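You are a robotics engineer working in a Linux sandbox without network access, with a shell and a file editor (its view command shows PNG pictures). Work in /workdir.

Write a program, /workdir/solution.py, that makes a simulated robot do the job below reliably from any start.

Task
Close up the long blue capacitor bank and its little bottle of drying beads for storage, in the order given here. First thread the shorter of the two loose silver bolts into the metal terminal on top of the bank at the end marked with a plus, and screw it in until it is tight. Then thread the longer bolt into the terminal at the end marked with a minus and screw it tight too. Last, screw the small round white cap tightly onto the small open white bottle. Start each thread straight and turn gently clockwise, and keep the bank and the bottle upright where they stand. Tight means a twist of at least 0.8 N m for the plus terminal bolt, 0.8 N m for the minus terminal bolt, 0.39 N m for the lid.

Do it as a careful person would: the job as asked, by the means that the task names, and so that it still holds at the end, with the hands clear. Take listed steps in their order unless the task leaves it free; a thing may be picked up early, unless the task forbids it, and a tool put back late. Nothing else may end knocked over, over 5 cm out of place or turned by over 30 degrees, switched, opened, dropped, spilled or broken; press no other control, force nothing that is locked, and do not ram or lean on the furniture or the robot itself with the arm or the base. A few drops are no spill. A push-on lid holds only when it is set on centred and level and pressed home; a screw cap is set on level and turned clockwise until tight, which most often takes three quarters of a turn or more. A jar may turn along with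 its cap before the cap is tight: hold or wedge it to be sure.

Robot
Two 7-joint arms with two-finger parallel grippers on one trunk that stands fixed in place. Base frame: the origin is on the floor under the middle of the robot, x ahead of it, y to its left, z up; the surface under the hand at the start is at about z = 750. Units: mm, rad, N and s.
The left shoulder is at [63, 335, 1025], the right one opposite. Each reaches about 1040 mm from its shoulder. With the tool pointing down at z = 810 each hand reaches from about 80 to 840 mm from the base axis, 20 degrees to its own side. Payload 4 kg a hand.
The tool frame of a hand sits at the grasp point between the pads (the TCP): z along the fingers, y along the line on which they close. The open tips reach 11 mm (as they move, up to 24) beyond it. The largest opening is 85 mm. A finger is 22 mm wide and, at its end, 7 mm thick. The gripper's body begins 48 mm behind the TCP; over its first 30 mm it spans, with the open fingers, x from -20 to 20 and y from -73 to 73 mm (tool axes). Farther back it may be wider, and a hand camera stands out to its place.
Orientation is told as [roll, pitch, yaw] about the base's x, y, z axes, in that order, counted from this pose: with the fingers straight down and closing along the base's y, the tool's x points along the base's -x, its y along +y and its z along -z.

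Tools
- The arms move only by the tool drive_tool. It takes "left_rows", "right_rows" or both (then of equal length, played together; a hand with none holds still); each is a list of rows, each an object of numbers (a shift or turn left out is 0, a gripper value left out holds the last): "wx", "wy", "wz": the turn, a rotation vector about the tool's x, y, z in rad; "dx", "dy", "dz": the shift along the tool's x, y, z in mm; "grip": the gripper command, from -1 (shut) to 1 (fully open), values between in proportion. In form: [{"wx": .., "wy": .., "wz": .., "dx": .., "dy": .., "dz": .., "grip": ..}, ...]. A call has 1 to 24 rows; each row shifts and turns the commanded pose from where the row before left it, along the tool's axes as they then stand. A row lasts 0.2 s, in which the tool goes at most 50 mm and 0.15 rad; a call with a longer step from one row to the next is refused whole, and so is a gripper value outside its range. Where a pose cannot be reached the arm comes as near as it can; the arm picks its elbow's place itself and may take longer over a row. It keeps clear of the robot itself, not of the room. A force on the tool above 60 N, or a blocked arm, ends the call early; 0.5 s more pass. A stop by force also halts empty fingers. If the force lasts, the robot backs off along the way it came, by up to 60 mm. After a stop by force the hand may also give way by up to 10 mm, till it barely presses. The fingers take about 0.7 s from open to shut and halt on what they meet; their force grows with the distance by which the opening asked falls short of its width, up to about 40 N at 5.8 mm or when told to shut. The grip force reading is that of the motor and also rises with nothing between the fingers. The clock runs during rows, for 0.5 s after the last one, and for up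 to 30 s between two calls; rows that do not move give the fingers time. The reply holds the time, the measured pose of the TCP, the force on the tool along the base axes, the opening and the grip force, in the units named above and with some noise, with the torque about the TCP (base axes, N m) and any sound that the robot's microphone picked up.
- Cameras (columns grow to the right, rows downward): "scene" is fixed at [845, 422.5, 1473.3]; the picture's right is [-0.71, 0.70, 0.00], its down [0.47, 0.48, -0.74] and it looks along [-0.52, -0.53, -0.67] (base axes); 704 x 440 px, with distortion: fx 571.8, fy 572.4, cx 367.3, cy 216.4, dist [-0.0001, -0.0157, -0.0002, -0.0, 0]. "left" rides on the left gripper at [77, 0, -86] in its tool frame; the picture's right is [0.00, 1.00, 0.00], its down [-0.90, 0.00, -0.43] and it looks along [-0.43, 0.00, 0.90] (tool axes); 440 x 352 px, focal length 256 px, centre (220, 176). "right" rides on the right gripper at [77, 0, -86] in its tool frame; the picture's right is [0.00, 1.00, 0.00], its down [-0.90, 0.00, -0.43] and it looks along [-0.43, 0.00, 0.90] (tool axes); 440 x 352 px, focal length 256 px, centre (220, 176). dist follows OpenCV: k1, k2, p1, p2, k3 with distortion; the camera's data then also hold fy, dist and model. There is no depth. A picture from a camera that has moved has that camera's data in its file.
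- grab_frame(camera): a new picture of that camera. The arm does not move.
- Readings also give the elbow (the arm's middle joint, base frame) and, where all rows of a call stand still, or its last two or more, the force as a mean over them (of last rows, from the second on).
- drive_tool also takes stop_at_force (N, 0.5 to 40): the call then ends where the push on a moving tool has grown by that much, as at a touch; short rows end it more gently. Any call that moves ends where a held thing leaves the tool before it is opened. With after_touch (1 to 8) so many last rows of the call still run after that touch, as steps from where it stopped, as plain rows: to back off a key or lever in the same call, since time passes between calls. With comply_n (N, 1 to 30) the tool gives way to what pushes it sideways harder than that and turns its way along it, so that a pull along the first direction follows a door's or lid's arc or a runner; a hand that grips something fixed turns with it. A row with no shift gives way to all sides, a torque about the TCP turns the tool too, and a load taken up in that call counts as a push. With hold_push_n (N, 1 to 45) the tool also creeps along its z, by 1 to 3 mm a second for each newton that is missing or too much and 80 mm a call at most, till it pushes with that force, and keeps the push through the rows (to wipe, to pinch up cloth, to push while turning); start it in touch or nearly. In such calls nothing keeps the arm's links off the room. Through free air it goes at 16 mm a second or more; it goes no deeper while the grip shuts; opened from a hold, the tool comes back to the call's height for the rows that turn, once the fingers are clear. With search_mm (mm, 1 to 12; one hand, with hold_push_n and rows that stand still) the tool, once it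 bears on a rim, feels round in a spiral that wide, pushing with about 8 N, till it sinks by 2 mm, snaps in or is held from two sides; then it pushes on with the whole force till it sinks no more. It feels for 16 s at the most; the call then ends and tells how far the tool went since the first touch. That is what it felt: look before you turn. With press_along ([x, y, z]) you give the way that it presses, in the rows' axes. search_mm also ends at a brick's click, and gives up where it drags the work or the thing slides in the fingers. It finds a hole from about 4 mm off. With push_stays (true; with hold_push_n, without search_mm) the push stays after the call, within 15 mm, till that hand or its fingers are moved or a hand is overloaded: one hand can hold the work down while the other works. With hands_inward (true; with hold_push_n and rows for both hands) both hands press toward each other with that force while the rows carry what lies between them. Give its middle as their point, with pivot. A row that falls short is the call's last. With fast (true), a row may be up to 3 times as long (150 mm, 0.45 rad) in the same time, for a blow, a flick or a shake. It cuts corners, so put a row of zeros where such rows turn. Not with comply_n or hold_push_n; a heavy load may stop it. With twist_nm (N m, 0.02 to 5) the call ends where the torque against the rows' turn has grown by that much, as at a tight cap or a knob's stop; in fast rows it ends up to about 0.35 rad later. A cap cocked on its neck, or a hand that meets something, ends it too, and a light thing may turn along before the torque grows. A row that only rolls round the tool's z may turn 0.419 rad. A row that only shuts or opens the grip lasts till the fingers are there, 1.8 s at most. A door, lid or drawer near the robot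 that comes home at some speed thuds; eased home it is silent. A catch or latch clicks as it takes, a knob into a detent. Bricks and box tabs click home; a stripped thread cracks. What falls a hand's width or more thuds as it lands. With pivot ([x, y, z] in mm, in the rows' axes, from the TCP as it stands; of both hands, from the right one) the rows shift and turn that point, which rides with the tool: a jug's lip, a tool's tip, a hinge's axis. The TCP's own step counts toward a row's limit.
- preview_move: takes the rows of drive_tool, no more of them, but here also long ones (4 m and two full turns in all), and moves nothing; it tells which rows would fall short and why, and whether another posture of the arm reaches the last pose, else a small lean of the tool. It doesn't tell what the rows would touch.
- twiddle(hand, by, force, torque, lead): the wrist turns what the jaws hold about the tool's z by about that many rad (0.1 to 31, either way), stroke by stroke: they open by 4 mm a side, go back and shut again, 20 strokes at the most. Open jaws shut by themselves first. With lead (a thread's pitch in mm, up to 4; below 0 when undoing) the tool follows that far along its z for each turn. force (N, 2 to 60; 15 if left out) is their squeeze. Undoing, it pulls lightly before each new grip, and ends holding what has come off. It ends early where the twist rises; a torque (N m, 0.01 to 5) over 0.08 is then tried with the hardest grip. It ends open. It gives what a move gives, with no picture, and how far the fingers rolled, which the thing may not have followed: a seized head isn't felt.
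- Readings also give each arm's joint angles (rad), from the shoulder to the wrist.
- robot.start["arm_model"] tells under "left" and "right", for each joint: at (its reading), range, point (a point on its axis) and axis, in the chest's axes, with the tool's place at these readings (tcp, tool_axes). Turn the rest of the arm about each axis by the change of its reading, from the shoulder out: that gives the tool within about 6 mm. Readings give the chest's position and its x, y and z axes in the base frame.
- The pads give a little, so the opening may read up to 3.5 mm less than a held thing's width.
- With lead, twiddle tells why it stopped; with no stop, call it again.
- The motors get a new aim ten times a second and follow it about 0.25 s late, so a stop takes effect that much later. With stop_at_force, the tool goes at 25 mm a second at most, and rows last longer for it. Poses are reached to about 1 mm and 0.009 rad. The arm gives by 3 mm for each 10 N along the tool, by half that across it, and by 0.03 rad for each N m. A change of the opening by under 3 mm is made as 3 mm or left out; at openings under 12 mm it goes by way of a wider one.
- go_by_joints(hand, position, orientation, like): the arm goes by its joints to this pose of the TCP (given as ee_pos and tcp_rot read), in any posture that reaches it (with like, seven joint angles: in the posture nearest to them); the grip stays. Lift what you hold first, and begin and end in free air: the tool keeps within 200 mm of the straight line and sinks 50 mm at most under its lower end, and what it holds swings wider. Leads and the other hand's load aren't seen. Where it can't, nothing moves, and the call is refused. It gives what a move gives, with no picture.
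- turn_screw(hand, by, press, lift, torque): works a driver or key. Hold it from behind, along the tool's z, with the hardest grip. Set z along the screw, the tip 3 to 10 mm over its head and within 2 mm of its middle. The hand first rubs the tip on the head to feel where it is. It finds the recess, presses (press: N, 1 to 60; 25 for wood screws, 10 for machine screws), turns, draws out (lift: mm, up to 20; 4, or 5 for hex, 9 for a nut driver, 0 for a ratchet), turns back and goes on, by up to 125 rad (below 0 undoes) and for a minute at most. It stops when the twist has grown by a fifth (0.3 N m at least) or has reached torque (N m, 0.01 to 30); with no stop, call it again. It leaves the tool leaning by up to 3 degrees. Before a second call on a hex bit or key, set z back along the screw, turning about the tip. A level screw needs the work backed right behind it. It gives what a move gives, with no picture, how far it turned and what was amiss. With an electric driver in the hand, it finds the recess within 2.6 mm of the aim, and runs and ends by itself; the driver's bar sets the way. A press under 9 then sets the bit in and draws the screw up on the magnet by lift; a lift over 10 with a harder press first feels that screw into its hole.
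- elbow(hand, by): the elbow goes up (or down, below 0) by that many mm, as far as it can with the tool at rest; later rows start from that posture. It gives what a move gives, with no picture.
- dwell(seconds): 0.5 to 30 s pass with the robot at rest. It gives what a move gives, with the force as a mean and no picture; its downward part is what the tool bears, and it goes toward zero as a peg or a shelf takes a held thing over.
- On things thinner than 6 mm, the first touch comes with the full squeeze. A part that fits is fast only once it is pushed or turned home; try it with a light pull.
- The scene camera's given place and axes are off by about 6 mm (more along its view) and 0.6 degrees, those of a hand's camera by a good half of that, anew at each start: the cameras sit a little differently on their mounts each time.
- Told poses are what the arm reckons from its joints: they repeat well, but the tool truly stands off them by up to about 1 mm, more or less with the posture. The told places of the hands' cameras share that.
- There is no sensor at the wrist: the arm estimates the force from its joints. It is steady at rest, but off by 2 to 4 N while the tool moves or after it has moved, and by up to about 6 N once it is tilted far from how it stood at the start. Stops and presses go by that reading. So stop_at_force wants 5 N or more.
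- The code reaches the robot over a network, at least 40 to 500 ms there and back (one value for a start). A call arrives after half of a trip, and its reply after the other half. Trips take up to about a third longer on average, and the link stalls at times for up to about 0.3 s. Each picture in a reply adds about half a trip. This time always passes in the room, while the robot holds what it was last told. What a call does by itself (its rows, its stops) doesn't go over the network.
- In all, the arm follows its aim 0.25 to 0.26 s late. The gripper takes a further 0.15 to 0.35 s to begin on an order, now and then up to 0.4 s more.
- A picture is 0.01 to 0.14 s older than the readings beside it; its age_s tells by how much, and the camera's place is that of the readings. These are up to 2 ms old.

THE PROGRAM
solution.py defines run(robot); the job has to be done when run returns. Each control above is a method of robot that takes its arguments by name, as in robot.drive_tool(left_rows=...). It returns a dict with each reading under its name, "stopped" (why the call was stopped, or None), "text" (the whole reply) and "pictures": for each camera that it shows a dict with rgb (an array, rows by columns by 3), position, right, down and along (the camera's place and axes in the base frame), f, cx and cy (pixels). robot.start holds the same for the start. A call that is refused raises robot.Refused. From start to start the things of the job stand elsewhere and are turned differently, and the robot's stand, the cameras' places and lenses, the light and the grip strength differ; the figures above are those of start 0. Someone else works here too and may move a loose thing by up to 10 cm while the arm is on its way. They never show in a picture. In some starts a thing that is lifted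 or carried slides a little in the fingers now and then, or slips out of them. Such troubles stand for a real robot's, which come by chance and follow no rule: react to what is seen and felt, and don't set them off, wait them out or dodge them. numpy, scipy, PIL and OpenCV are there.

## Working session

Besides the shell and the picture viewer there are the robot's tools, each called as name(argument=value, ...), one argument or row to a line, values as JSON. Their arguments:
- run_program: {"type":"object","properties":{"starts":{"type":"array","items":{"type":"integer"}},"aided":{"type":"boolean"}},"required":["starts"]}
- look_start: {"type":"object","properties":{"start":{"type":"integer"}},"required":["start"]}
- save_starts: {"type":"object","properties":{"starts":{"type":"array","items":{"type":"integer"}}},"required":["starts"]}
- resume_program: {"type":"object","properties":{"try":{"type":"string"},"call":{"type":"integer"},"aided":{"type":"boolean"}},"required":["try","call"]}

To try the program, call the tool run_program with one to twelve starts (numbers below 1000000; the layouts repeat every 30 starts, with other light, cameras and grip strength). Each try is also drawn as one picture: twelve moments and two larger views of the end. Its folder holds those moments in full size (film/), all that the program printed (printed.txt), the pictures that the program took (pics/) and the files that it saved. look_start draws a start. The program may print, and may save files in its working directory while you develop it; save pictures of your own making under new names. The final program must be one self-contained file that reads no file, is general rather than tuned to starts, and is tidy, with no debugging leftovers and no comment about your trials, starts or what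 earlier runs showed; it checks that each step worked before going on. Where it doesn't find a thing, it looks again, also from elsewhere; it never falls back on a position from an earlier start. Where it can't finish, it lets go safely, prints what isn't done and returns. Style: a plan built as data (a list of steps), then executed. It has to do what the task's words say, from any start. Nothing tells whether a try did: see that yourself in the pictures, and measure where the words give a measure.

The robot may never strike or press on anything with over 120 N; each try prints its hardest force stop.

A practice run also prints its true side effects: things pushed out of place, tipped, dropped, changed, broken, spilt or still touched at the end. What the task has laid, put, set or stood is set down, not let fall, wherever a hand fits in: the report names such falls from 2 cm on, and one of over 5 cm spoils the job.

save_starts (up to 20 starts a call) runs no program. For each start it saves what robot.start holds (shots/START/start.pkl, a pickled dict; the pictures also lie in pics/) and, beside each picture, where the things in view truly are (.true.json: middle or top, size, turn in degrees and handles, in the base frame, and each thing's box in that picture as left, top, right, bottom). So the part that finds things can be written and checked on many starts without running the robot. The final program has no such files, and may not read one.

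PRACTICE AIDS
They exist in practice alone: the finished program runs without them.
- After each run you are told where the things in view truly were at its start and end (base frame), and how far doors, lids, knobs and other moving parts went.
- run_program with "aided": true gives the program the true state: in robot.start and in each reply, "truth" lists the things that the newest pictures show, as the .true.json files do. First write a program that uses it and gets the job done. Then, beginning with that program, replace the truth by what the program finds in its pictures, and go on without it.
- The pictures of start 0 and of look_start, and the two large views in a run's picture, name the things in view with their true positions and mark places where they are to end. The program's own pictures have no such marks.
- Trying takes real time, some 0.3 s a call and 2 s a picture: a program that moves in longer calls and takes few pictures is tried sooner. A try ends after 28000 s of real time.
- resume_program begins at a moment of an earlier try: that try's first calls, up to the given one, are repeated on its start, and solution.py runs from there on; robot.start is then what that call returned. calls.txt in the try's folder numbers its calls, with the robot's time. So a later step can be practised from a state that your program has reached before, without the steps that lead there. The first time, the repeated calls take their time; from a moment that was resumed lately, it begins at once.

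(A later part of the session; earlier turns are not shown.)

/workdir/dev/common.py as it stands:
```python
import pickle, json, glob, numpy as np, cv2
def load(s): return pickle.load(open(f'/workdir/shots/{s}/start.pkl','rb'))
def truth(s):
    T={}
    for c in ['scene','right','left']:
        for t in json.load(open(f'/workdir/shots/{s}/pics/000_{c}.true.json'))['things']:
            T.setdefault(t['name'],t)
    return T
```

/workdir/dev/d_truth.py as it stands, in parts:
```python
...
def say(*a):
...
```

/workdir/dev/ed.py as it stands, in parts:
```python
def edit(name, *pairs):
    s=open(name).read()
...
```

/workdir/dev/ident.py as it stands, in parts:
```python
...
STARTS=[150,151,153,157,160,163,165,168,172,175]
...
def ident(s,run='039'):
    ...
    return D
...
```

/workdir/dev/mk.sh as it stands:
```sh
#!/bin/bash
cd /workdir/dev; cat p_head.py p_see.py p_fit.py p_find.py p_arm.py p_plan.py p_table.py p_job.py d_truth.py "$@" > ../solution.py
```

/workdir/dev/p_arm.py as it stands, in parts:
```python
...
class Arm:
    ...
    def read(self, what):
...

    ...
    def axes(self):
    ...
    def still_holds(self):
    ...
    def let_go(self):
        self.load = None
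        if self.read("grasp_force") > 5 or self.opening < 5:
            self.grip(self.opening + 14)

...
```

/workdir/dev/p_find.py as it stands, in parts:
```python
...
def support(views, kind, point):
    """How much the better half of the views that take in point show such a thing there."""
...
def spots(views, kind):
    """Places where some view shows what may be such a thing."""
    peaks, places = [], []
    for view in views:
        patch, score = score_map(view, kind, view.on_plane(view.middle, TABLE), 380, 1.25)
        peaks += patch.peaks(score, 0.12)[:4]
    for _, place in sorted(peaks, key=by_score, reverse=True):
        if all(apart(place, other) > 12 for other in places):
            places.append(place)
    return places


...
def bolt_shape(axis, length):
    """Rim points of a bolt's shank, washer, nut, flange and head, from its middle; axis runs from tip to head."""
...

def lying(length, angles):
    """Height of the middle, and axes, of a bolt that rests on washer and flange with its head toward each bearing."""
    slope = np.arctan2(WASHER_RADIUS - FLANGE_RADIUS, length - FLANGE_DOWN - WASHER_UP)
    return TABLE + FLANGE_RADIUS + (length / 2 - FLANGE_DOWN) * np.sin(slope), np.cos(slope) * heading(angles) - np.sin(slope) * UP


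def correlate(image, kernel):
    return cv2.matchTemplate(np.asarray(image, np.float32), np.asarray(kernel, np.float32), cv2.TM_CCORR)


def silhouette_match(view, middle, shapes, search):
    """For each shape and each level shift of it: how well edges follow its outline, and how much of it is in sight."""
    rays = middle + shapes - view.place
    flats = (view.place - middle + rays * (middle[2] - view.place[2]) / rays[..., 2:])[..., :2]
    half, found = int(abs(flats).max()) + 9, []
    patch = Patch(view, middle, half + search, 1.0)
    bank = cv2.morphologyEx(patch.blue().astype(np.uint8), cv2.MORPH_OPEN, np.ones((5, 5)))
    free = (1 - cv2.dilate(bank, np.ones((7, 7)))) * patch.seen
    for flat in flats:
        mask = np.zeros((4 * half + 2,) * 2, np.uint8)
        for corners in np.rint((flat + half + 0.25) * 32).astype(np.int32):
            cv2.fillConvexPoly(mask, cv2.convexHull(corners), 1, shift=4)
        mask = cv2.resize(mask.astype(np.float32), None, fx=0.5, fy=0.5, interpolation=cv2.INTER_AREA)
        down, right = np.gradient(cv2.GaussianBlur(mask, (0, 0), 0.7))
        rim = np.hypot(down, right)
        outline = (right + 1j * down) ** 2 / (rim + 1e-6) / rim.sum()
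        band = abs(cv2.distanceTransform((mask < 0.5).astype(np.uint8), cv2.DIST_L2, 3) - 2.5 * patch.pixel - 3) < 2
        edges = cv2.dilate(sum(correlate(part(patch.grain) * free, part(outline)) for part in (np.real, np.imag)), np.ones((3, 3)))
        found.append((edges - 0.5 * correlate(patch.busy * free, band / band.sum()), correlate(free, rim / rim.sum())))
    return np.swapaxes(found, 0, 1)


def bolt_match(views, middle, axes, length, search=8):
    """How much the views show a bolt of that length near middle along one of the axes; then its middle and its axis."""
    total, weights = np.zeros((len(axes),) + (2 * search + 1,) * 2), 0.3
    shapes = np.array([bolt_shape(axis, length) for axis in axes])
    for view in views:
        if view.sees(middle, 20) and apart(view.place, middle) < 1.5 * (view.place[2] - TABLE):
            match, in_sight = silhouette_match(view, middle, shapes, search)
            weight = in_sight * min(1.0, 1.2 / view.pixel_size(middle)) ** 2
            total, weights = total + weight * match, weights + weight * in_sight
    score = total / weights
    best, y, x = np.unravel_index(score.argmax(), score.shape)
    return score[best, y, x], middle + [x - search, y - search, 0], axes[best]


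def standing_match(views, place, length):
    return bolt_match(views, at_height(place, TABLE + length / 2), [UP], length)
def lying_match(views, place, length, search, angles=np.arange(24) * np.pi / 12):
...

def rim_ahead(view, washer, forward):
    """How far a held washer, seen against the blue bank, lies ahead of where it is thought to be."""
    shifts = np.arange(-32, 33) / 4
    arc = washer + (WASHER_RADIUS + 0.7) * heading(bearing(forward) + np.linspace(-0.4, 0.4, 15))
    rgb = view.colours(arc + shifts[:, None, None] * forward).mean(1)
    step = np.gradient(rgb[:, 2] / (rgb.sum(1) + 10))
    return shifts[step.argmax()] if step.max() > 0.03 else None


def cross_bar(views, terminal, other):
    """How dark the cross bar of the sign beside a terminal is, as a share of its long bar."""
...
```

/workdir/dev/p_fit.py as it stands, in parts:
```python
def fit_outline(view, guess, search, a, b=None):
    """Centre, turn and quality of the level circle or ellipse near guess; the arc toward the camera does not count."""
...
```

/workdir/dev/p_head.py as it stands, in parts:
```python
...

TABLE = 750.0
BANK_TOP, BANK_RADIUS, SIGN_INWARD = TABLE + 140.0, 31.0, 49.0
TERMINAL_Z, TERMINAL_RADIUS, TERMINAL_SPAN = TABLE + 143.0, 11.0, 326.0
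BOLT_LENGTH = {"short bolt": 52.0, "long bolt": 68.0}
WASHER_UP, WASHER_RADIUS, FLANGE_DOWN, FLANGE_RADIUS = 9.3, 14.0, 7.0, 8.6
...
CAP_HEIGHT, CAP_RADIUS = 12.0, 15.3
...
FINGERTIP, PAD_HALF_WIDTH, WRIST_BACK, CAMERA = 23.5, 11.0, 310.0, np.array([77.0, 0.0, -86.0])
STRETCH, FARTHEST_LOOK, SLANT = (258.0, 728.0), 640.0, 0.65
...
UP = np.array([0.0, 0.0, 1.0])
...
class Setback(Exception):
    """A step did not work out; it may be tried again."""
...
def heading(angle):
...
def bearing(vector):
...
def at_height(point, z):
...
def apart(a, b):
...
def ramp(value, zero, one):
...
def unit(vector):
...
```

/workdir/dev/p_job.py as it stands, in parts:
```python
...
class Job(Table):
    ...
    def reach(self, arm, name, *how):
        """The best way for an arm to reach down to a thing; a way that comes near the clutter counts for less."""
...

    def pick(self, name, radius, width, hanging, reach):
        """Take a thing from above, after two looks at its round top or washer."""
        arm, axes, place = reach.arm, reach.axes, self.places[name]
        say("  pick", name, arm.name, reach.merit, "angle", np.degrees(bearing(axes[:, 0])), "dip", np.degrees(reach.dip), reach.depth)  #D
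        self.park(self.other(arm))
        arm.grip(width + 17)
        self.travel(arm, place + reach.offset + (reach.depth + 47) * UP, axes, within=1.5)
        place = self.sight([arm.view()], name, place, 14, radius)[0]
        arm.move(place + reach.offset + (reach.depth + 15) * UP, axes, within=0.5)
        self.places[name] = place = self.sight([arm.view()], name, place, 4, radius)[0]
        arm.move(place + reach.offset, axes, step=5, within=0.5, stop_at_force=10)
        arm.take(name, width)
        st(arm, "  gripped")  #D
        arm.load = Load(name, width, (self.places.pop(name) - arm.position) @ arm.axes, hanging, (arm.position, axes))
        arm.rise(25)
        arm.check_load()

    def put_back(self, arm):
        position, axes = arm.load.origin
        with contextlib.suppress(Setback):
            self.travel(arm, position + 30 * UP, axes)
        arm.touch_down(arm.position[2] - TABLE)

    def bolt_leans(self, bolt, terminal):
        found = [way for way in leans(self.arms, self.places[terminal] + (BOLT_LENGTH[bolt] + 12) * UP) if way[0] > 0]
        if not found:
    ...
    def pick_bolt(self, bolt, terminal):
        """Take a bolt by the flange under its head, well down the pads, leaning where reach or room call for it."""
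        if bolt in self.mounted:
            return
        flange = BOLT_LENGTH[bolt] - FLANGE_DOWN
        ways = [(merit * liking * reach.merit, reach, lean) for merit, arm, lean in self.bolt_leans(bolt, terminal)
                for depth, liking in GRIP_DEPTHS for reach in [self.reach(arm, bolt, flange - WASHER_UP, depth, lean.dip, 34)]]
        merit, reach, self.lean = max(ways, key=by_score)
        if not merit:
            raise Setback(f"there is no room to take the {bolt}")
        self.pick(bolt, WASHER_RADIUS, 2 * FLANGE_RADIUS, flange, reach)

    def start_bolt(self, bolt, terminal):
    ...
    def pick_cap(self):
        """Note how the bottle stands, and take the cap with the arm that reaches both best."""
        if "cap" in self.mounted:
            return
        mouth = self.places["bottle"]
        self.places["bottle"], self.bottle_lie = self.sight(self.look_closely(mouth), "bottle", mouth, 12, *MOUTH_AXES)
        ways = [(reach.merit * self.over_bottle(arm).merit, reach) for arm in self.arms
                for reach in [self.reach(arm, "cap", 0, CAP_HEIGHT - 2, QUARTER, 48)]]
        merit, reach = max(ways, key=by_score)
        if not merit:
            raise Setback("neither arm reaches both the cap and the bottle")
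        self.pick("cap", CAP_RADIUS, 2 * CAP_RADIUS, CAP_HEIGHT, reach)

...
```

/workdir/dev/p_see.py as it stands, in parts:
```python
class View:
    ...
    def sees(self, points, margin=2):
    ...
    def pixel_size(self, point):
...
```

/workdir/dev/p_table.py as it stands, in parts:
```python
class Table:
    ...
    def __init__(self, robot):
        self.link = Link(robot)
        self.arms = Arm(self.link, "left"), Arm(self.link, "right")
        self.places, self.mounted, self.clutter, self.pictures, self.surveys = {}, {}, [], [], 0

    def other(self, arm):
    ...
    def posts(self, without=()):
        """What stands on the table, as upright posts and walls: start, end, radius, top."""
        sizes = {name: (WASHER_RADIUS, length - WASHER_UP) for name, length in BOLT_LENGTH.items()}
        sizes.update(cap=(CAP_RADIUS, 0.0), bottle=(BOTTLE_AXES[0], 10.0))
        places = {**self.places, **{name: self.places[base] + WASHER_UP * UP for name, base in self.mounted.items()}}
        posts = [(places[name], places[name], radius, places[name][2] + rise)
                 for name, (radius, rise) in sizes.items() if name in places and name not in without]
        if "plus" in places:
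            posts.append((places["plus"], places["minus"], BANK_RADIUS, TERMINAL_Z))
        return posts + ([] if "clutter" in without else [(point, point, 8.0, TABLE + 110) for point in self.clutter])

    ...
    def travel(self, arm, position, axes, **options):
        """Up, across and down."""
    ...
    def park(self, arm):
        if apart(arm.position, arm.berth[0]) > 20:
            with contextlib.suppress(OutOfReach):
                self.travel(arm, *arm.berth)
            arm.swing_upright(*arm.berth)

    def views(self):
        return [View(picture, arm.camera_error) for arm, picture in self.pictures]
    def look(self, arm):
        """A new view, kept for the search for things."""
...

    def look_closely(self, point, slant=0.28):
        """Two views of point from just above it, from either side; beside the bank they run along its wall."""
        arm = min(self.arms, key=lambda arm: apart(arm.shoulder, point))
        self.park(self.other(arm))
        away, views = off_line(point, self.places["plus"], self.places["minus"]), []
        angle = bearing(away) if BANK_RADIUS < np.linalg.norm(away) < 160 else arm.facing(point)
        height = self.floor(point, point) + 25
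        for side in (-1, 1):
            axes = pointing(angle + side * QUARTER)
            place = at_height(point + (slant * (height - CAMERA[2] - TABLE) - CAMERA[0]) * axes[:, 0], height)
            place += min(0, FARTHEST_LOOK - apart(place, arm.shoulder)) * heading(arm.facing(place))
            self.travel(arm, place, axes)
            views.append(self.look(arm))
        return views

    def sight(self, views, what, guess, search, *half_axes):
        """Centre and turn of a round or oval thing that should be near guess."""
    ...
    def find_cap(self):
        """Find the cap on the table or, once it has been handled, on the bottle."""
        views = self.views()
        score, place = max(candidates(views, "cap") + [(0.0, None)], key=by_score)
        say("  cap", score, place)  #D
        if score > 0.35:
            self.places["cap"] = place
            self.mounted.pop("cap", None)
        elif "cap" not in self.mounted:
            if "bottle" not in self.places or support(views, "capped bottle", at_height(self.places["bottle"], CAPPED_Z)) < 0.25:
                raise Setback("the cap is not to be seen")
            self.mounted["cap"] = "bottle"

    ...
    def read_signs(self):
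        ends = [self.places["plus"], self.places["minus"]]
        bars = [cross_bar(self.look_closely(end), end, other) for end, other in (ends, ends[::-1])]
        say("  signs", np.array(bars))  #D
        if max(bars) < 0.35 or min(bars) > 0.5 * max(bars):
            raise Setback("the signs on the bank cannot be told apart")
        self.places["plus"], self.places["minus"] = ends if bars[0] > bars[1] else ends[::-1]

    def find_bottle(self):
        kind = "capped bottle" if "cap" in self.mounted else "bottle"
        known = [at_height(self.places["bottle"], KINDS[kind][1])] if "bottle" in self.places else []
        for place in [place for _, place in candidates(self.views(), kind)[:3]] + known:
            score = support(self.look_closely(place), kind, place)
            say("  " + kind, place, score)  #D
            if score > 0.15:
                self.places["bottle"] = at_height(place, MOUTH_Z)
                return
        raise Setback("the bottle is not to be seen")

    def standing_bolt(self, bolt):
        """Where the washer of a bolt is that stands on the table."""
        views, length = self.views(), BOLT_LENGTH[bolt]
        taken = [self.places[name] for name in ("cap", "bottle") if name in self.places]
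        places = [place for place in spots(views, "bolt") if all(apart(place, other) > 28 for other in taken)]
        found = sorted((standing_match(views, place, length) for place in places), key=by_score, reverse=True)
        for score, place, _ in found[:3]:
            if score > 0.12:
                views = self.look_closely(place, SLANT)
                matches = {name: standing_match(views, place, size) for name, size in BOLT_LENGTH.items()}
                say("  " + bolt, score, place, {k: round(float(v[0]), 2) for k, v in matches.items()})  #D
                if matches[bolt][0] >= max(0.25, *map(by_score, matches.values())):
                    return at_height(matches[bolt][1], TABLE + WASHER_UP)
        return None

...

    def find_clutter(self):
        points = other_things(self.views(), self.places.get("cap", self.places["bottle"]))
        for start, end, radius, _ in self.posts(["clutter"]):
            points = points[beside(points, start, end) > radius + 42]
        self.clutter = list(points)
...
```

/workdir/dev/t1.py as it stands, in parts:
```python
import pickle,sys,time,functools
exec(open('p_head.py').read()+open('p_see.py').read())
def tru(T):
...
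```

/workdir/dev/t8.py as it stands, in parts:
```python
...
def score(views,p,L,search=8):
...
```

```bash
cd /workdir/dev && cat lib.py ident.py v42.py e41.py ed.py; ls ../runs | tail -40; ls ../shots | wc -l
```

```text
import sys; sys.path.insert(0,'/workdir/dev')
from common import *
for _f in 'p_head p_see p_fit p_find p_arm p_plan p_table p_job d_truth'.split(): exec(compile(open(f'/workdir/dev/{_f}.py').read(),_f+'.py','exec'))
class Fake:
    def __init__(s,n): s.start=load(n); s.start['truth']=list(truth(n).values())
def fakejob(n):
    job=Job(Fake(n)); job.raw=[]; job.T=truth_places(job); return job
from lib import *
STARTS=[150,151,153,157,160,163,165,168,172,175]
def unpack(L):
    out=[]
    for p,e in L:
        p=dict(p); p['rgb']=cv2.imdecode(p['png'],1); out.append(View(p,e))
    return out
def ident(s,run='039'):
    D=pickle.load(open(f'/workdir/runs/{run}_start{s}/ident.pkl','rb'))
    for k in ('survey','survey2'): D[k]=unpack(D[k])
    for k in ('close','close2'): D[k]=[(n,p,unpack(v)) for n,p,v in D[k]]
    return D
if __name__=='__main__':
    caps,bolts=[],[]
    for s in STARTS:
        D=ident(s)
        for n,p,vs in D['close2']:
            t=D['T2'][{'cap':'lid','short bolt':'plus terminal bolt','long bolt':'minus terminal bolt'}[n]]
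            p=np.array(t['centre'])
            if n=='cap' and s!=150:
                best=min([v for v in D['survey2'] if v.sees(p,10)],key=lambda v:apart(v.place,p))
                col=np.vstack([cv2.resize(Patch(v,at_height(p,762),30,0.5).rgb.astype(np.uint8),(150,150)) for v in [best]+vs[:1]])
                cv2.putText(col,f"{s} {t['tilt']}",(2,12),0,0.45,(0,255,0)); caps.append(col)
            elif n!='cap' and (t['tilt']>20 or p[2]>850):
                im=cv2.resize(Patch(vs[0],p,55,0.7).rgb.astype(np.uint8),(150,150)); cv2.putText(im,f"{s} {n[0]}",(2,12),0,0.45,(0,255,0)); bolts.append(im)
    W=7
    pad=lambda L:np.hstack(L+[L[0]*0]*(W-len(L)))
    cv2.imwrite('/tmp/a.png',np.vstack([pad(caps),pad(bolts[:W]),pad(bolts[W:])])[...,::-1])
from lib import *
import re
def pics(run):
    out=[]
    for f in sorted(glob.glob(f'/workdir/runs/{run}/pics/*.json')):
        if 'true' in f or 'scene' in f: continue
        j=json.load(open(f)); j['rgb']=cv2.imread(f[:-5]+'.png')[...,::-1]; j['file']=f; out.append(j)
    return out
def cal(run):
    E={}
    for l in open(f'/workdir/runs/{run}/log.txt'):
        if l.startswith('CAL'): E[l.split()[1]]=np.array(eval(re.search(r'\[.*?\]',l).group()))/[1,1,1,1000,1000,1000]
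    return E
def pickviews(run,p):
    E=cal(run); out=[]
    for j in pics(run):
        v=View(j,E['left' if 'left' in j['file'][-12:] else 'right'])
        if np.linalg.norm(v.place-p)<235 and v.sees(p,20): out.append(v)
    return out
if __name__=='__main__':
    ims=[]
    for run,p in (('039_start160',[430,-20,759.3]),('039_start172',[330,-20,759.3])):
        p=np.array(p,float)
        for v in pickviews(run,p):
            im=cv2.resize(Patch(v,p,45,0.4).rgb.astype(np.uint8),(300,300)); cv2.circle(im,(150,150),int(14/0.3),(0,255,0),1); ims.append(im)
            print(v.picture['file'][-22:],(v.place-p).round(),fit_outline(v,p,4,14),standing_match([v],p,68)[:2])
    cv2.imwrite('/tmp/a.png',np.hstack(ims)[...,::-1])

def run(robot):
    job=Job(robot); hook(job,robot)
    job.survey(); job.find_cap(); job.calibrate('left'); job.calibrate('right'); T=truth_places(job)
    DATA={}
    def pack(views):
        out=[]
        for v in views:
            p=dict(v.picture); p['png']=cv2.imencode('.png',np.asarray(p.pop('rgb')))[1]
            arm=next(a for a,q in job.pictures if q is v.picture)
            out.append((p,arm.camera_error))
        return out
    def now(first):
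        T={}
        for o in job.raw[first:]:
            for t in o.get('truth',[]): T[t['name']]=t
        return T
    def save(): pickle.dump(DATA,open('ident.pkl','wb'))
    DATA['T']=T; DATA['places']=dict(job.places); DATA['survey']=pack(job.views()); DATA['close']=[]
    views=job.views()
    found=sorted((max((standing_match(views,p,L) for L in (52,68)),key=by_score) for p in spots(views,'bolt') if all(apart(p,job.places[n])>28 for n in ('cap','bottle','short bolt','long bolt'))),key=by_score,reverse=True)
    for name,p in [(n,job.places[n]) for n in BOLT_LENGTH]+[('false',f[1]) for f in found[:3]]:
        try:
            vs=job.look_closely(p,SLANT); DATA['close'].append((name,p,pack(vs)))
            say(name,p,[round(float(standing_match(vs,p,L)[0]),2) for L in (52,68)])
        except Setback as e: say('SETBACK',e)
    save()
    rng=np.random.default_rng(int(abs(job.places['plus'][0])*10))
    DATA['drops']={}
    for bolt,term in (('short bolt','plus'),('long bolt','minus'),('cap','bottle')):
        try:
            start=job.places[bolt]
            job.pick_bolt(bolt,term) if bolt!='cap' else job.pick_cap()
            arm=job.carrier(); u=rng.uniform(0.1,1.0); p=start+u*(job.places[term]-start)
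            job.travel(arm,at_height(p,job.floor(start,job.places[term])+arm.hanging),arm.axes)
            DATA['drops'][bolt]=arm.position; say('drop',bolt,u,arm.position)
            arm.let_go(); job.park(arm)
        except Setback as e:
            say('SETBACK',e); job.back_off()
    first=len(job.raw); job.survey(); T2=now(first); DATA['T2']=T2; DATA['survey2']=pack(job.views()); DATA['close2']=[]
    for name,tn in (('short bolt','plus terminal bolt'),('long bolt','minus terminal bolt'),('cap','lid')):
        if tn in T2:
            say(name,{k:v for k,v in T2[tn].items() if k not in('box','name','size')},[T2[n]['centre'] for n in T2 if n.startswith(tn[:-4]) and n!=tn])
            try:
                p=np.array(T2[tn]['centre']); DATA['close2'].append((name,p,pack(job.look_closely(p,SLANT))))
            except Setback as e: say('SETBACK',e)
        else: say(name,'unseen')
    DATA['T2']=now(first); save()
def edit(name, *pairs):
    s=open(name).read()
    for a,b in pairs:
        assert s.count(a)==1,(name,a,s.count(a))
        s=s.replace(a,b)
    open(name,'w').write(s)
034_start67
034_start68
034_start69
034_start70
034_start71
035_start100
035_start101
035_start90
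035_start91
035_start92
035_start93
035_start94
035_start95
035_start96
035_start97
035_start98
035_start99
036_start90
036_start91
037_start120
037_start121
037_start123
037_start127
037_start133
038_start121
038_start122
038_start123
038_start127
038_start133
038_start142
039_start150
039_start151
039_start153
039_start157
039_start160
039_start163
039_start165
039_start168
039_start172
039_start175
30
```

```bash
cd /workdir/dev && python - <<'E'
from ed import edit
edit('p_arm.py',('''        self.load = None
        if self.read("grasp_force") > 5 or self.opening < 5:
''','''        held, self.load = self.load, None
        if held or self.read("grasp_force") > 5 or self.opening < 5:
'''))
edit('p_find.py',('''    best, y, x = np.unravel_index(score.argmax(), score.shape)
    return score[best, y, x], middle + [x - search, y - search, 0], axes[best]
''','''    best, y, x = np.unravel_index(score.argmax(), score.shape)
    rows, columns = np.indices(score.shape[1:])
    crest = ramp(score[best], score.max() - 0.1, score.max()) * (np.hypot(rows - y, columns - x) < 4)
    return score.max(), middle + [np.average(columns, weights=crest) - search, np.average(rows, weights=crest) - search, 0], axes[best]
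'''),
('''    free = (1 - cv2.dilate(bank, np.ones((7, 7)))) * patch.seen
''','''    free = (1 - cv2.dilate(bank, np.ones((7, 7))) * (middle[2] < BANK_TOP)) * patch.seen
'''))
E
cat > t15.py <<'E'
from ident import *
for s in STARTS:
    D=ident(s)
    for n,p,vs in D['close']:
        if n=='false': continue
        L=BOLT_LENGTH[n]
        sc,m,_=standing_match(vs,p+[2.3,-1.6,0],L)
        singles=[standing_match([v],p+[2.3,-1.6,0],L) for v in vs]
        fits=[fit_outline(v,p,6,14) for v in vs]
        print(s,n[0],round(sc,2),(m-p)[:2].round(1),[(round(a,2),(b-p)[:2].round(1).tolist()) for a,b,_ in singles],'| fit',[(round(q,2),(c-p)[:2].round(1).tolist()) for c,_,q in fits])
import glob
xs=[]
for n in range(30):
    T=truth(n)
    xs.append([T[k]['centre'][:2] for k in ('plus terminal bolt','minus terminal bolt','lid','silica gel bottle') if k in T])
xs=np.vstack(xs); print(xs.min(0),xs.max(0))
E
OMP_NUM_THREADS=1 python t15.py 2>&1 | sed 's/np.float64//g'
```

```text
150 s 0.44 [-0.4  0.5] [((0.45), [-1.0, 1.7]), ((0.34), [0.2, -0.9])] | fit [((0.84), [-0.7, 1.4]), ((0.64), [-0.0, -0.6])]
150 l 0.43 [0.1 0.3] [((0.32), [0.6, 0.9]), ((0.45), [-0.2, -0.1])] | fit [((0.48), [0.3, 0.9]), ((0.86), [0.1, 0.2])]
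151 s 0.36 [0.1 0.3] [((0.25), [0.2, -0.9]), ((0.4), [0.2, 1.3])] | fit [((0.37), [-0.4, -1.3]), ((0.57), [0.1, 0.5])]
151 l 0.37 [-0.4 -0.7] [((0.31), [-0.7, -0.6]), ((0.35), [-0.2, -0.8])] | fit [((0.53), [-0.7, 0.3]), ((0.7), [-0.3, -0.6])]
153 s 0.4 [-0.2 -0.4] [((0.37), [-0.6, 0.6]), ((0.34), [0.1, -1.4])] | fit [((0.88), [-0.7, 0.7]), ((0.57), [-0.6, -0.8])]
153 l 0.55 [-0.5 -0.2] [((0.5), [-1.1, 0.8]), ((0.48), [0.1, -1.1])] | fit [((0.91), [-0.7, 0.3]), ((0.83), [-0.1, -0.6])]
157 s 0.44 [ 1.2 -0.1] [((0.43), [1.8, -0.1]), ((0.34), [-0.0, 0.0])] | fit [((1.0), [1.0, -0.2]), ((0.71), [-0.1, -0.0])]
157 l 0.49 [-0.1  0.2] [((0.41), [-1.2, 0.4]), ((0.45), [0.6, 0.0])] | fit [((0.79), [-0.9, 0.0]), ((0.73), [0.2, -0.2])]
160 s 0.44 [-0.   0.1] [((0.34), [0.0, -0.7]), ((0.44), [-0.0, 0.5])] | fit [((0.69), [-0.4, -0.6]), ((0.84), [0.0, 0.3])]
160 l 0.45 [0.2 0.4] [((0.39), [0.0, 0.3]), ((0.4), [0.4, 0.3])] | fit [((0.55), [0.2, 1.0]), ((0.53), [-0.2, 0.6])]
163 s 0.39 [ 0.9 -0.2] [((0.44), [1.5, -0.4]), ((0.26), [-0.8, 0.4])] | fit [((0.83), [1.0, -0.3]), ((0.74), [-0.1, 0.2])]
163 l 0.37 [ 0.6 -0.1] [((0.33), [0.1, 0.4]), ((0.32), [1.1, -0.3])] | fit [((0.66), [0.3, -0.1]), ((0.55), [1.7, -0.4])]
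165 s 0.46 [-0.1 -0.5] [((0.44), [-0.3, 0.8]), ((0.39), [0.1, -1.7])] | fit [((0.88), [-0.2, 0.5]), ((0.71), [-0.1, -1.4])]
165 l 0.54 [-0.  -0.1] [((0.5), [-0.9, 1.1]), ((0.5), [1.1, -1.6])] | fit [((0.92), [-0.5, 0.6]), ((0.9), [0.7, -0.9])]
168 s 0.47 [-0.2  0. ] [((0.46), [-0.5, 0.9]), ((0.38), [0.2, -1.4])] | fit [((0.92), [-0.4, 0.6]), ((0.7), [0.0, -0.9])]
168 l 0.48 [-0.   0.2] [((0.4), [0.1, 0.6]), ((0.46), [-0.6, -0.6])] | fit [((0.62), [-0.3, 0.6]), ((0.88), [-0.4, -0.4])]
172 s 0.32 [0.6 0.5] [((0.22), [-0.0, 0.1]), ((0.34), [1.2, 1.1])] | fit [((0.49), [0.2, -0.3]), ((0.58), [1.0, 1.7])]
172 l 0.37 [0.2 1.1] [((0.28), [-0.1, 0.1]), ((0.38), [0.5, 2.3])] | fit [((0.65), [0.0, 0.1]), ((0.48), [0.4, 2.0])]
175 s 0.39 [-0.1 -1. ] [((0.38), [-0.3, -1.4]), ((0.3), [0.4, -0.5])] | fit [((0.62), [-0.1, -0.6]), ((0.65), [0.1, -0.3])]
175 l 0.37 [ 0.1 -0.5] [((0.3), [-0.2, -0.8]), ((0.36), [0.5, -0.2])] | fit [((0.51), [0.6, -0.7]), ((0.55), [0.5, -0.4])]
[ 259. -280.] [660. 497.]
```

```bash
cd /workdir/dev && nproc && cat > t16.py <<'E'
from ident import *
import time, multiprocessing as mp
NAMES={'short bolt':'plus terminal bolt','long bolt':'minus terminal bolt'}
def one(s):
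    D=ident(s); out=[]
    for n,tn in NAMES.items():
        t=D['T2'].get(tn)
        if not t: out.append(f'{s} {n} unseen'); continue
        p=np.array(t['centre']); L=BOLT_LENGTH[n]; vs=D['survey2']
        t0=time.time()
        if p[2]<850 and t['tilt']>20:
            found=sorted((lying_match(vs,np.array([x,y,0.]),L,60) for x in range(240,860,120) for y in range(-420,620,120)),key=by_score,reverse=True)
            close=[v for m,_,v in D['close2'] if m==n][0]
            c=[lying_match(close,p,l,10,np.arange(72)*np.pi/36) for l in (52,68)]
            out.append(f"{s} {n} lying {p.round()} yaw {t['yaw']} {[(round(float(a),2),int(apart(b,p))) for a,b,_ in found[:5]]} t {time.time()-t0:.0f} close {[(round(float(a),2),(b-p).round(1).tolist(),round(float(np.degrees(bearing(x))))) for a,b,x in c]}")
        elif p[2]>850:
            P=D['places']
            def m(q):
                if t['tilt']<20: return bolt_match(vs,at_height(q,BANK_TOP+L/2),[UP],L,25)
                h,ax=lying(L,np.arange(24)*np.pi/12); return bolt_match(vs,at_height(q,h+140),ax,L,25)
            found=sorted((m(q) for q in np.linspace(P['plus'],P['minus'],8)),key=by_score,reverse=True)
            out.append(f"{s} {n} bank tilt {t['tilt']} {p.round()} {[(round(float(a),2),int(apart(b,p))) for a,b,_ in found[:5]]} t {time.time()-t0:.0f}")
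    return out
if __name__=='__main__':
    for o in mp.Pool(4).imap(one,STARTS): print(*o,sep='\n')
E
OMP_NUM_THREADS=1 python t16.py
```

```text
2
150 short bolt lying [ 410. -131.  762.] yaw 58.0 [(0.35, 1), (0.15, 313), (0.15, 324), (0.15, 270), (0.15, 112)] t 16 close [(0.33, [-1.0, 0.6, -0.6], 150), (0.17, [-7.2, 3.5, -0.6], 150)]
150 long bolt lying [382.  74. 761.] yaw 84.0 [(0.2, 200), (0.2, 192), (0.19, 241), (0.18, 248), (0.18, 94)] t 19 close [(0.04, [-1.8, 8.3, 0.4], 160), (0.06, [8.2, 8.7, 0.4], -175)]
151 short bolt unseen
151 long bolt bank tilt 92 [455.  69. 901.] [(0.14, 198), (0.13, 0), (0.09, 240), (0.06, 74), (0.05, 294)] t 5
153 short bolt lying [ 468. -179.  762.] yaw 34.0 [(0.36, 1), (0.18, 221), (0.16, 223), (0.15, 340), (0.13, 291)] t 15 close [(0.37, [-0.4, -0.2, -0.6], 130), (0.18, [-6.0, 3.3, -0.6], 135)]
153 long bolt lying [532.  26. 761.] yaw 129.0 [(0.33, 0), (0.17, 169), (0.17, 169), (0.17, 313), (0.16, 44)] t 18 close [(0.17, [-6.2, -4.4, 0.4], 35), (0.33, [1.0, 0.7, 0.4], 35)]
157 short bolt lying [517. -97. 762.] yaw -128.0 [(0.14, 638), (0.14, 633), (0.13, 274), (0.13, 697), (0.13, 230)] t 15 close [(0.13, [2.7, -1.1, -0.6], -30), (0.1, [6.4, 8.8, -0.6], 140)]
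160 short bolt lying [ 516. -242.  762.] yaw 36.0 [(0.2, 0), (0.18, 181), (0.15, 214), (0.15, 360), (0.14, 120)] t 16 close [(0.23, [-0.6, 0.0, -0.6], 170), (0.09, [-8.0, 1.2, -0.6], 170)]
163 long bolt lying [ 507. -134.  761.] yaw -79.0 [(0.16, 142), (0.16, 687), (0.15, 126), (0.15, 156), (0.14, 417)] t 19 close [(0.12, [6.5, 3.3, 0.4], 175), (0.22, [0.6, -1.0, 0.4], -170)]

168 short bolt lying [ 411. -103.  762.] yaw 25.0 [(0.37, 0), (0.16, 102), (0.16, 346), (0.15, 680), (0.14, 362)] t 15 close [(0.42, [0.9, -1.0, -0.6], -55), (0.23, [5.7, -6.5, -0.6], -55)]
168 long bolt lying [ 498. -170.  761.] yaw -168.0 [(0.27, 0), (0.19, 242), (0.18, 505), (0.18, 221), (0.18, 168)] t 8 close [(0.23, [-1.7, 7.9, 0.4], -70), (0.33, [0.9, -0.4, 0.4], -75)]
172 short bolt lying [374.  19. 762.] yaw -168.0 [(0.15, 349), (0.15, 168), (0.15, 529), (0.14, 366), (0.14, 361)] t 9 close [(0.27, [0.2, -3.5, -0.6], -80), (0.13, [4.3, -8.8, -0.6], -75)]
172 long bolt lying [314.  24. 761.] yaw -8.0 [(0.19, 3), (0.19, 208), (0.18, 156), (0.18, 160), (0.17, 299)] t 9 close [(0.2, [1.5, -6.8, 0.4], 115), (0.32, [-0.8, 2.0, 0.4], 115)]
175 short bolt unseen
```

```bash
cd /workdir/dev && mkdir -p bak2 && cp p_*.py bak2/ && python - <<'E'
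from ed import edit
s=open('p_find.py').read()
a=s.index('def lying(length'); b=s.index('def correlate(')
s=s[:a]+'''def bolt_postures(length, upright):
    """Height of a bolt's middle over what it rests on, and its possible axes: on its tip, or lying on washer and flange."""
    if upright:
        return length / 2, [UP]
    slope = np.arctan2(WASHER_RADIUS - FLANGE_RADIUS, length - FLANGE_DOWN - WASHER_UP)
    axes = np.cos(slope) * heading(np.arange(36) * np.pi / 18) - np.sin(slope) * UP
    return FLANGE_RADIUS + (length / 2 - FLANGE_DOWN) * np.sin(slope), axes


'''+s[b:]
a=s.index('def bolt_match('); b=s.index('def rim_ahead(')
s=s[:a]+'''def bolt_match(views, foot, length, upright=True, search=8):
    """How much the views show a bolt of that length near foot; then the point under its middle, and its axis."""
    height, axes = bolt_postures(length, upright)
    middle, shapes = foot + height * UP, np.array([bolt_shape(axis, length) for axis in axes])
    total, weights = np.zeros((len(axes),) + (2 * search + 1,) * 2), 0.3
    for view in views:
        if view.sees(middle, 20) and apart(view.place, middle) < 1.5 * (view.place[2] - foot[2]):
            match, in_sight = silhouette_match(view, middle, shapes, search)
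            weight = in_sight * min(1.0, 1.2 / view.pixel_size(middle)) ** 2
            total, weights = total + weight * match, weights + weight * in_sight
    score = total / weights
    best, y, x = np.unravel_index(score.argmax(), score.shape)
    rows, columns = np.indices(score.shape[1:]) - search
    crest = ramp(score[best], score.max() - 0.1, score.max()) * (np.hypot(rows + search - y, columns + search - x) < 4)
    return score.max(), foot + [np.average(columns, weights=crest), np.average(rows, weights=crest), 0], axes[best]


'''+s[b:]
open('p_find.py','w').write(s)

s=open('p_table.py').read()
a=s.index('    def standing_bolt('); b=s.index('    def find_clutter(')
s=s[:a]+'''    def look_where_lost(self, name):
        """Take pictures on both sides of where a thing left the fingers."""
        if name in self.lost:
            across = np.cross(UP, unit(self.places["plus"] - self.places["minus"]))
            for side in (-70, 70):
                self.look_closely(at_height(self.lost[name], TABLE) + side * across, SLANT)

    def bolt_spots(self, views):
        """Where to try for a bolt, likeliest first: whether upright, the points under it, and how far round them."""
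        along_bank = [at_height(point, BANK_TOP) for point in np.linspace(self.places["plus"], self.places["minus"], 8)]
        yield True, [at_height(place, TABLE) for place in spots(views, "bolt")], 8
        if self.lost:
            yield True, along_bank, 25

    def find_bolt(self, bolt):
        """Find a bolt by its outline, and make sure from close by that it is not the one of the other length."""
        if bolt in self.mounted:
            return
        self.places.pop(bolt, None)
        self.look_where_lost(bolt)
        views, length = self.views(), BOLT_LENGTH[bolt]
        taken = [self.places[self.mounted.get(name, name)] for name in ("cap", "bottle", *self.mounted)]
        for upright, feet, search in self.bolt_spots(views):
            found = sorted((bolt_match(views, foot, length, upright, search) for foot in feet), key=by_score, reverse=True)
            for score, foot, _ in [match for match in found if all(apart(match[1], place) > 22 for place in taken)][:3]:
                if score > 0.11:
                    close = self.look_closely(foot, SLANT)
                    matches = {name: bolt_match(close, foot, size, upright) for name, size in BOLT_LENGTH.items()}
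                    say("  " + bolt, upright, score, foot, {k: round(float(v[0]), 2) for k, v in matches.items()})  #D
                    score, foot, axis = matches.pop(bolt)
                    if score > max(0.26, 0.06 + matches.popitem()[1][0]):
                        self.places[bolt] = foot + WASHER_UP * UP
                        self.lost.pop(bolt, None)
                        return
        raise Setback(f"the {bolt} is not to be seen")

'''+s[b:]
open('p_table.py','w').write(s)
edit('p_table.py',
('''        self.places, self.mounted, self.clutter, self.pictures, self.surveys = {}, {}, [], [], 0
''','''        self.places, self.mounted, self.lost, self.clutter, self.pictures, self.surveys = {}, {}, {}, [], [], 0
'''),
('''            posts.append((places["plus"], places["minus"], BANK_RADIUS, TERMINAL_Z))
''','''            unseen = max(BOLT_LENGTH.get(name, 0.0) for name in ["bank", *self.lost])
            posts.append((places["plus"], places["minus"], BANK_RADIUS, TERMINAL_Z + unseen))
'''),
('''    def look_closely(self, point, slant=0.28):
        """Two views of point from just above it, from either side; beside the bank they run along its wall."""
        arm = min(self.arms, key=lambda arm: apart(arm.shoulder, point))
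''','''    def look_closely(self, point, slant, arm=None):
        """Two views of point from just above it, from either side; beside the bank they run along its wall."""
        arm = arm or min(self.arms, key=lambda arm: apart(arm.shoulder, point))
'''),
('''(slant * (height - CAMERA[2] - TABLE) - CAMERA[0])''','''(slant * (height - CAMERA[2] - point[2]) - CAMERA[0])'''),
('''            self.travel(arm, place, axes)
            views.append(self.look(arm))
        return views
''','''            with contextlib.suppress(OutOfReach):
                self.travel(arm, place, axes)
            views.append(self.look(arm))
        return views
'''),
('cross_bar(self.look_closely(end), end, other)','cross_bar(self.look_closely(end, 0.55), end, other)'),
('support(self.look_closely(place), kind, place)','support(self.look_closely(place, 0.38), kind, place)'),
)
edit('p_find.py',('''        if all(apart(place, other) > 12 for other in places):''','''        if place[0] > NEAR_EDGE and all(apart(place, other) > 12 for other in places):'''))
edit('p_head.py',('TABLE = 750.0\n','TABLE, NEAR_EDGE = 750.0, 130.0\n'))
edit('p_job.py',
('''    def pick(self, name, radius, width, hanging, reach):
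        """Take a thing from above, after two looks at its round top or washer."""
''','''    def pick(self, name, locate, width, hanging, reach):
        """Take a thing from above; locate(view, guess, search) tells where it is, twice on the way down."""
'''),
('place = self.sight([arm.view()], name, place, 14, radius)[0]','place = locate(arm.view(), place, 14)'),
('self.places[name] = place = self.sight([arm.view()], name, place, 4, radius)[0]','self.places[name] = place = locate(arm.view(), place, 4)'),
('''        self.pick(bolt, WASHER_RADIUS, 2 * FLANGE_RADIUS, flange, reach)
''','''        views = self.look_closely(self.places[bolt] - WASHER_UP * UP, SLANT, reach.arm)

        def locate(view, guess, search):
            _, foot, _ = bolt_match(views, guess - WASHER_UP * UP, length, search=search)
            score, seen, _ = bolt_match([view], foot, length, search=search)
            say("  locate", foot, score, seen - foot, [(c - foot)[:2].round(1).tolist() + [round(float(q), 2)] for v in views + [view] for c, _, q in [fit_outline(v, foot + WASHER_UP * UP, 4, WASHER_RADIUS)]])  #D
            if score < 0.12 or apart(seen, foot) > 4:
                raise Setback(f"the {bolt} is not where it was")
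            return foot + WASHER_UP * UP

        self.pick(bolt, locate, 2 * FLANGE_RADIUS, flange, reach)
'''),
('''        flange = BOLT_LENGTH[bolt] - FLANGE_DOWN
''','''        length = BOLT_LENGTH[bolt]
        flange = length - FLANGE_DOWN
'''),
('''self.pick("cap", CAP_RADIUS, 2 * CAP_RADIUS, CAP_HEIGHT, reach)''','''self.pick("cap", lambda view, *near: self.sight([view], "cap", *near, CAP_RADIUS)[0], 2 * CAP_RADIUS, CAP_HEIGHT, reach)'''),
('self.look_closely(mouth)','self.look_closely(mouth, 0.38)'),
('''                with contextlib.suppress(Setback):
                    self.put_back(arm)
            arm.let_go()
''','''                with contextlib.suppress(Setback):
                    self.put_back(arm)
            if arm.load and not arm.still_holds():
                self.lost[arm.load.name] = arm.position
            arm.let_go()
'''),
)
edit('p_table.py',('''            self.places["cap"] = place
            self.mounted.pop("cap", None)
''','''            self.places["cap"] = place
            self.mounted.pop("cap", None)
            self.lost.pop("cap", None)
'''))
E
grep -n "taken" p_table.py
```

```text
183:        taken = [self.places[self.mounted.get(name, name)] for name in ("cap", "bottle", *self.mounted)]
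186:            for score, foot, _ in [match for match in found if all(apart(match[1], place) > 22 for place in taken)][:3]:
```

```bash
cd /workdir/dev && ./mk.sh && python -m py_compile ../solution.py && python -m pyflakes ../solution.py 2>/dev/null | head; cat > t17.py <<'E'
from ident import *
D=ident(160)
for n,p,vs in D['close']:
    print(n,[bolt_match(vs,at_height(p,TABLE),L)[:2] for L in (52,68)])
E
python t17.py
```

```text
short bolt [(np.float64(0.4528035431071121), array([ 430.01518974, -179.9900276 ,  750.        ])), (np.float64(0.14939689680558454), array([ 429.35755777, -178.43807152,  750.        ]))]
long bolt [(np.float64(0.1776556711826864), array([431.66547822, -19.56871793, 750.        ])), (np.float64(0.43512658954695527), array([430.33107651, -19.89876329, 750.        ]))]
false [(np.float64(-0.01885468679268088), array([ 605.97902763, -536.76403022,  750.        ])), (np.float64(0.027660725207061337), array([ 606.70581445, -545.6922846 ,  750.        ]))]
false [(np.float64(7.274397572459146e-19), array([ 539.7415788 , -129.08939233,  750.        ])), (np.float64(2.3328881053953435e-18), array([ 539.74157892, -124.0893922 ,  750.        ]))]
false [(np.float64(0.09109342578635891), array([489.4140221 , 395.04935109, 750.        ])), (np.float64(0.08555428824763152), array([489.37779572, 388.89166532, 750.        ]))]
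```

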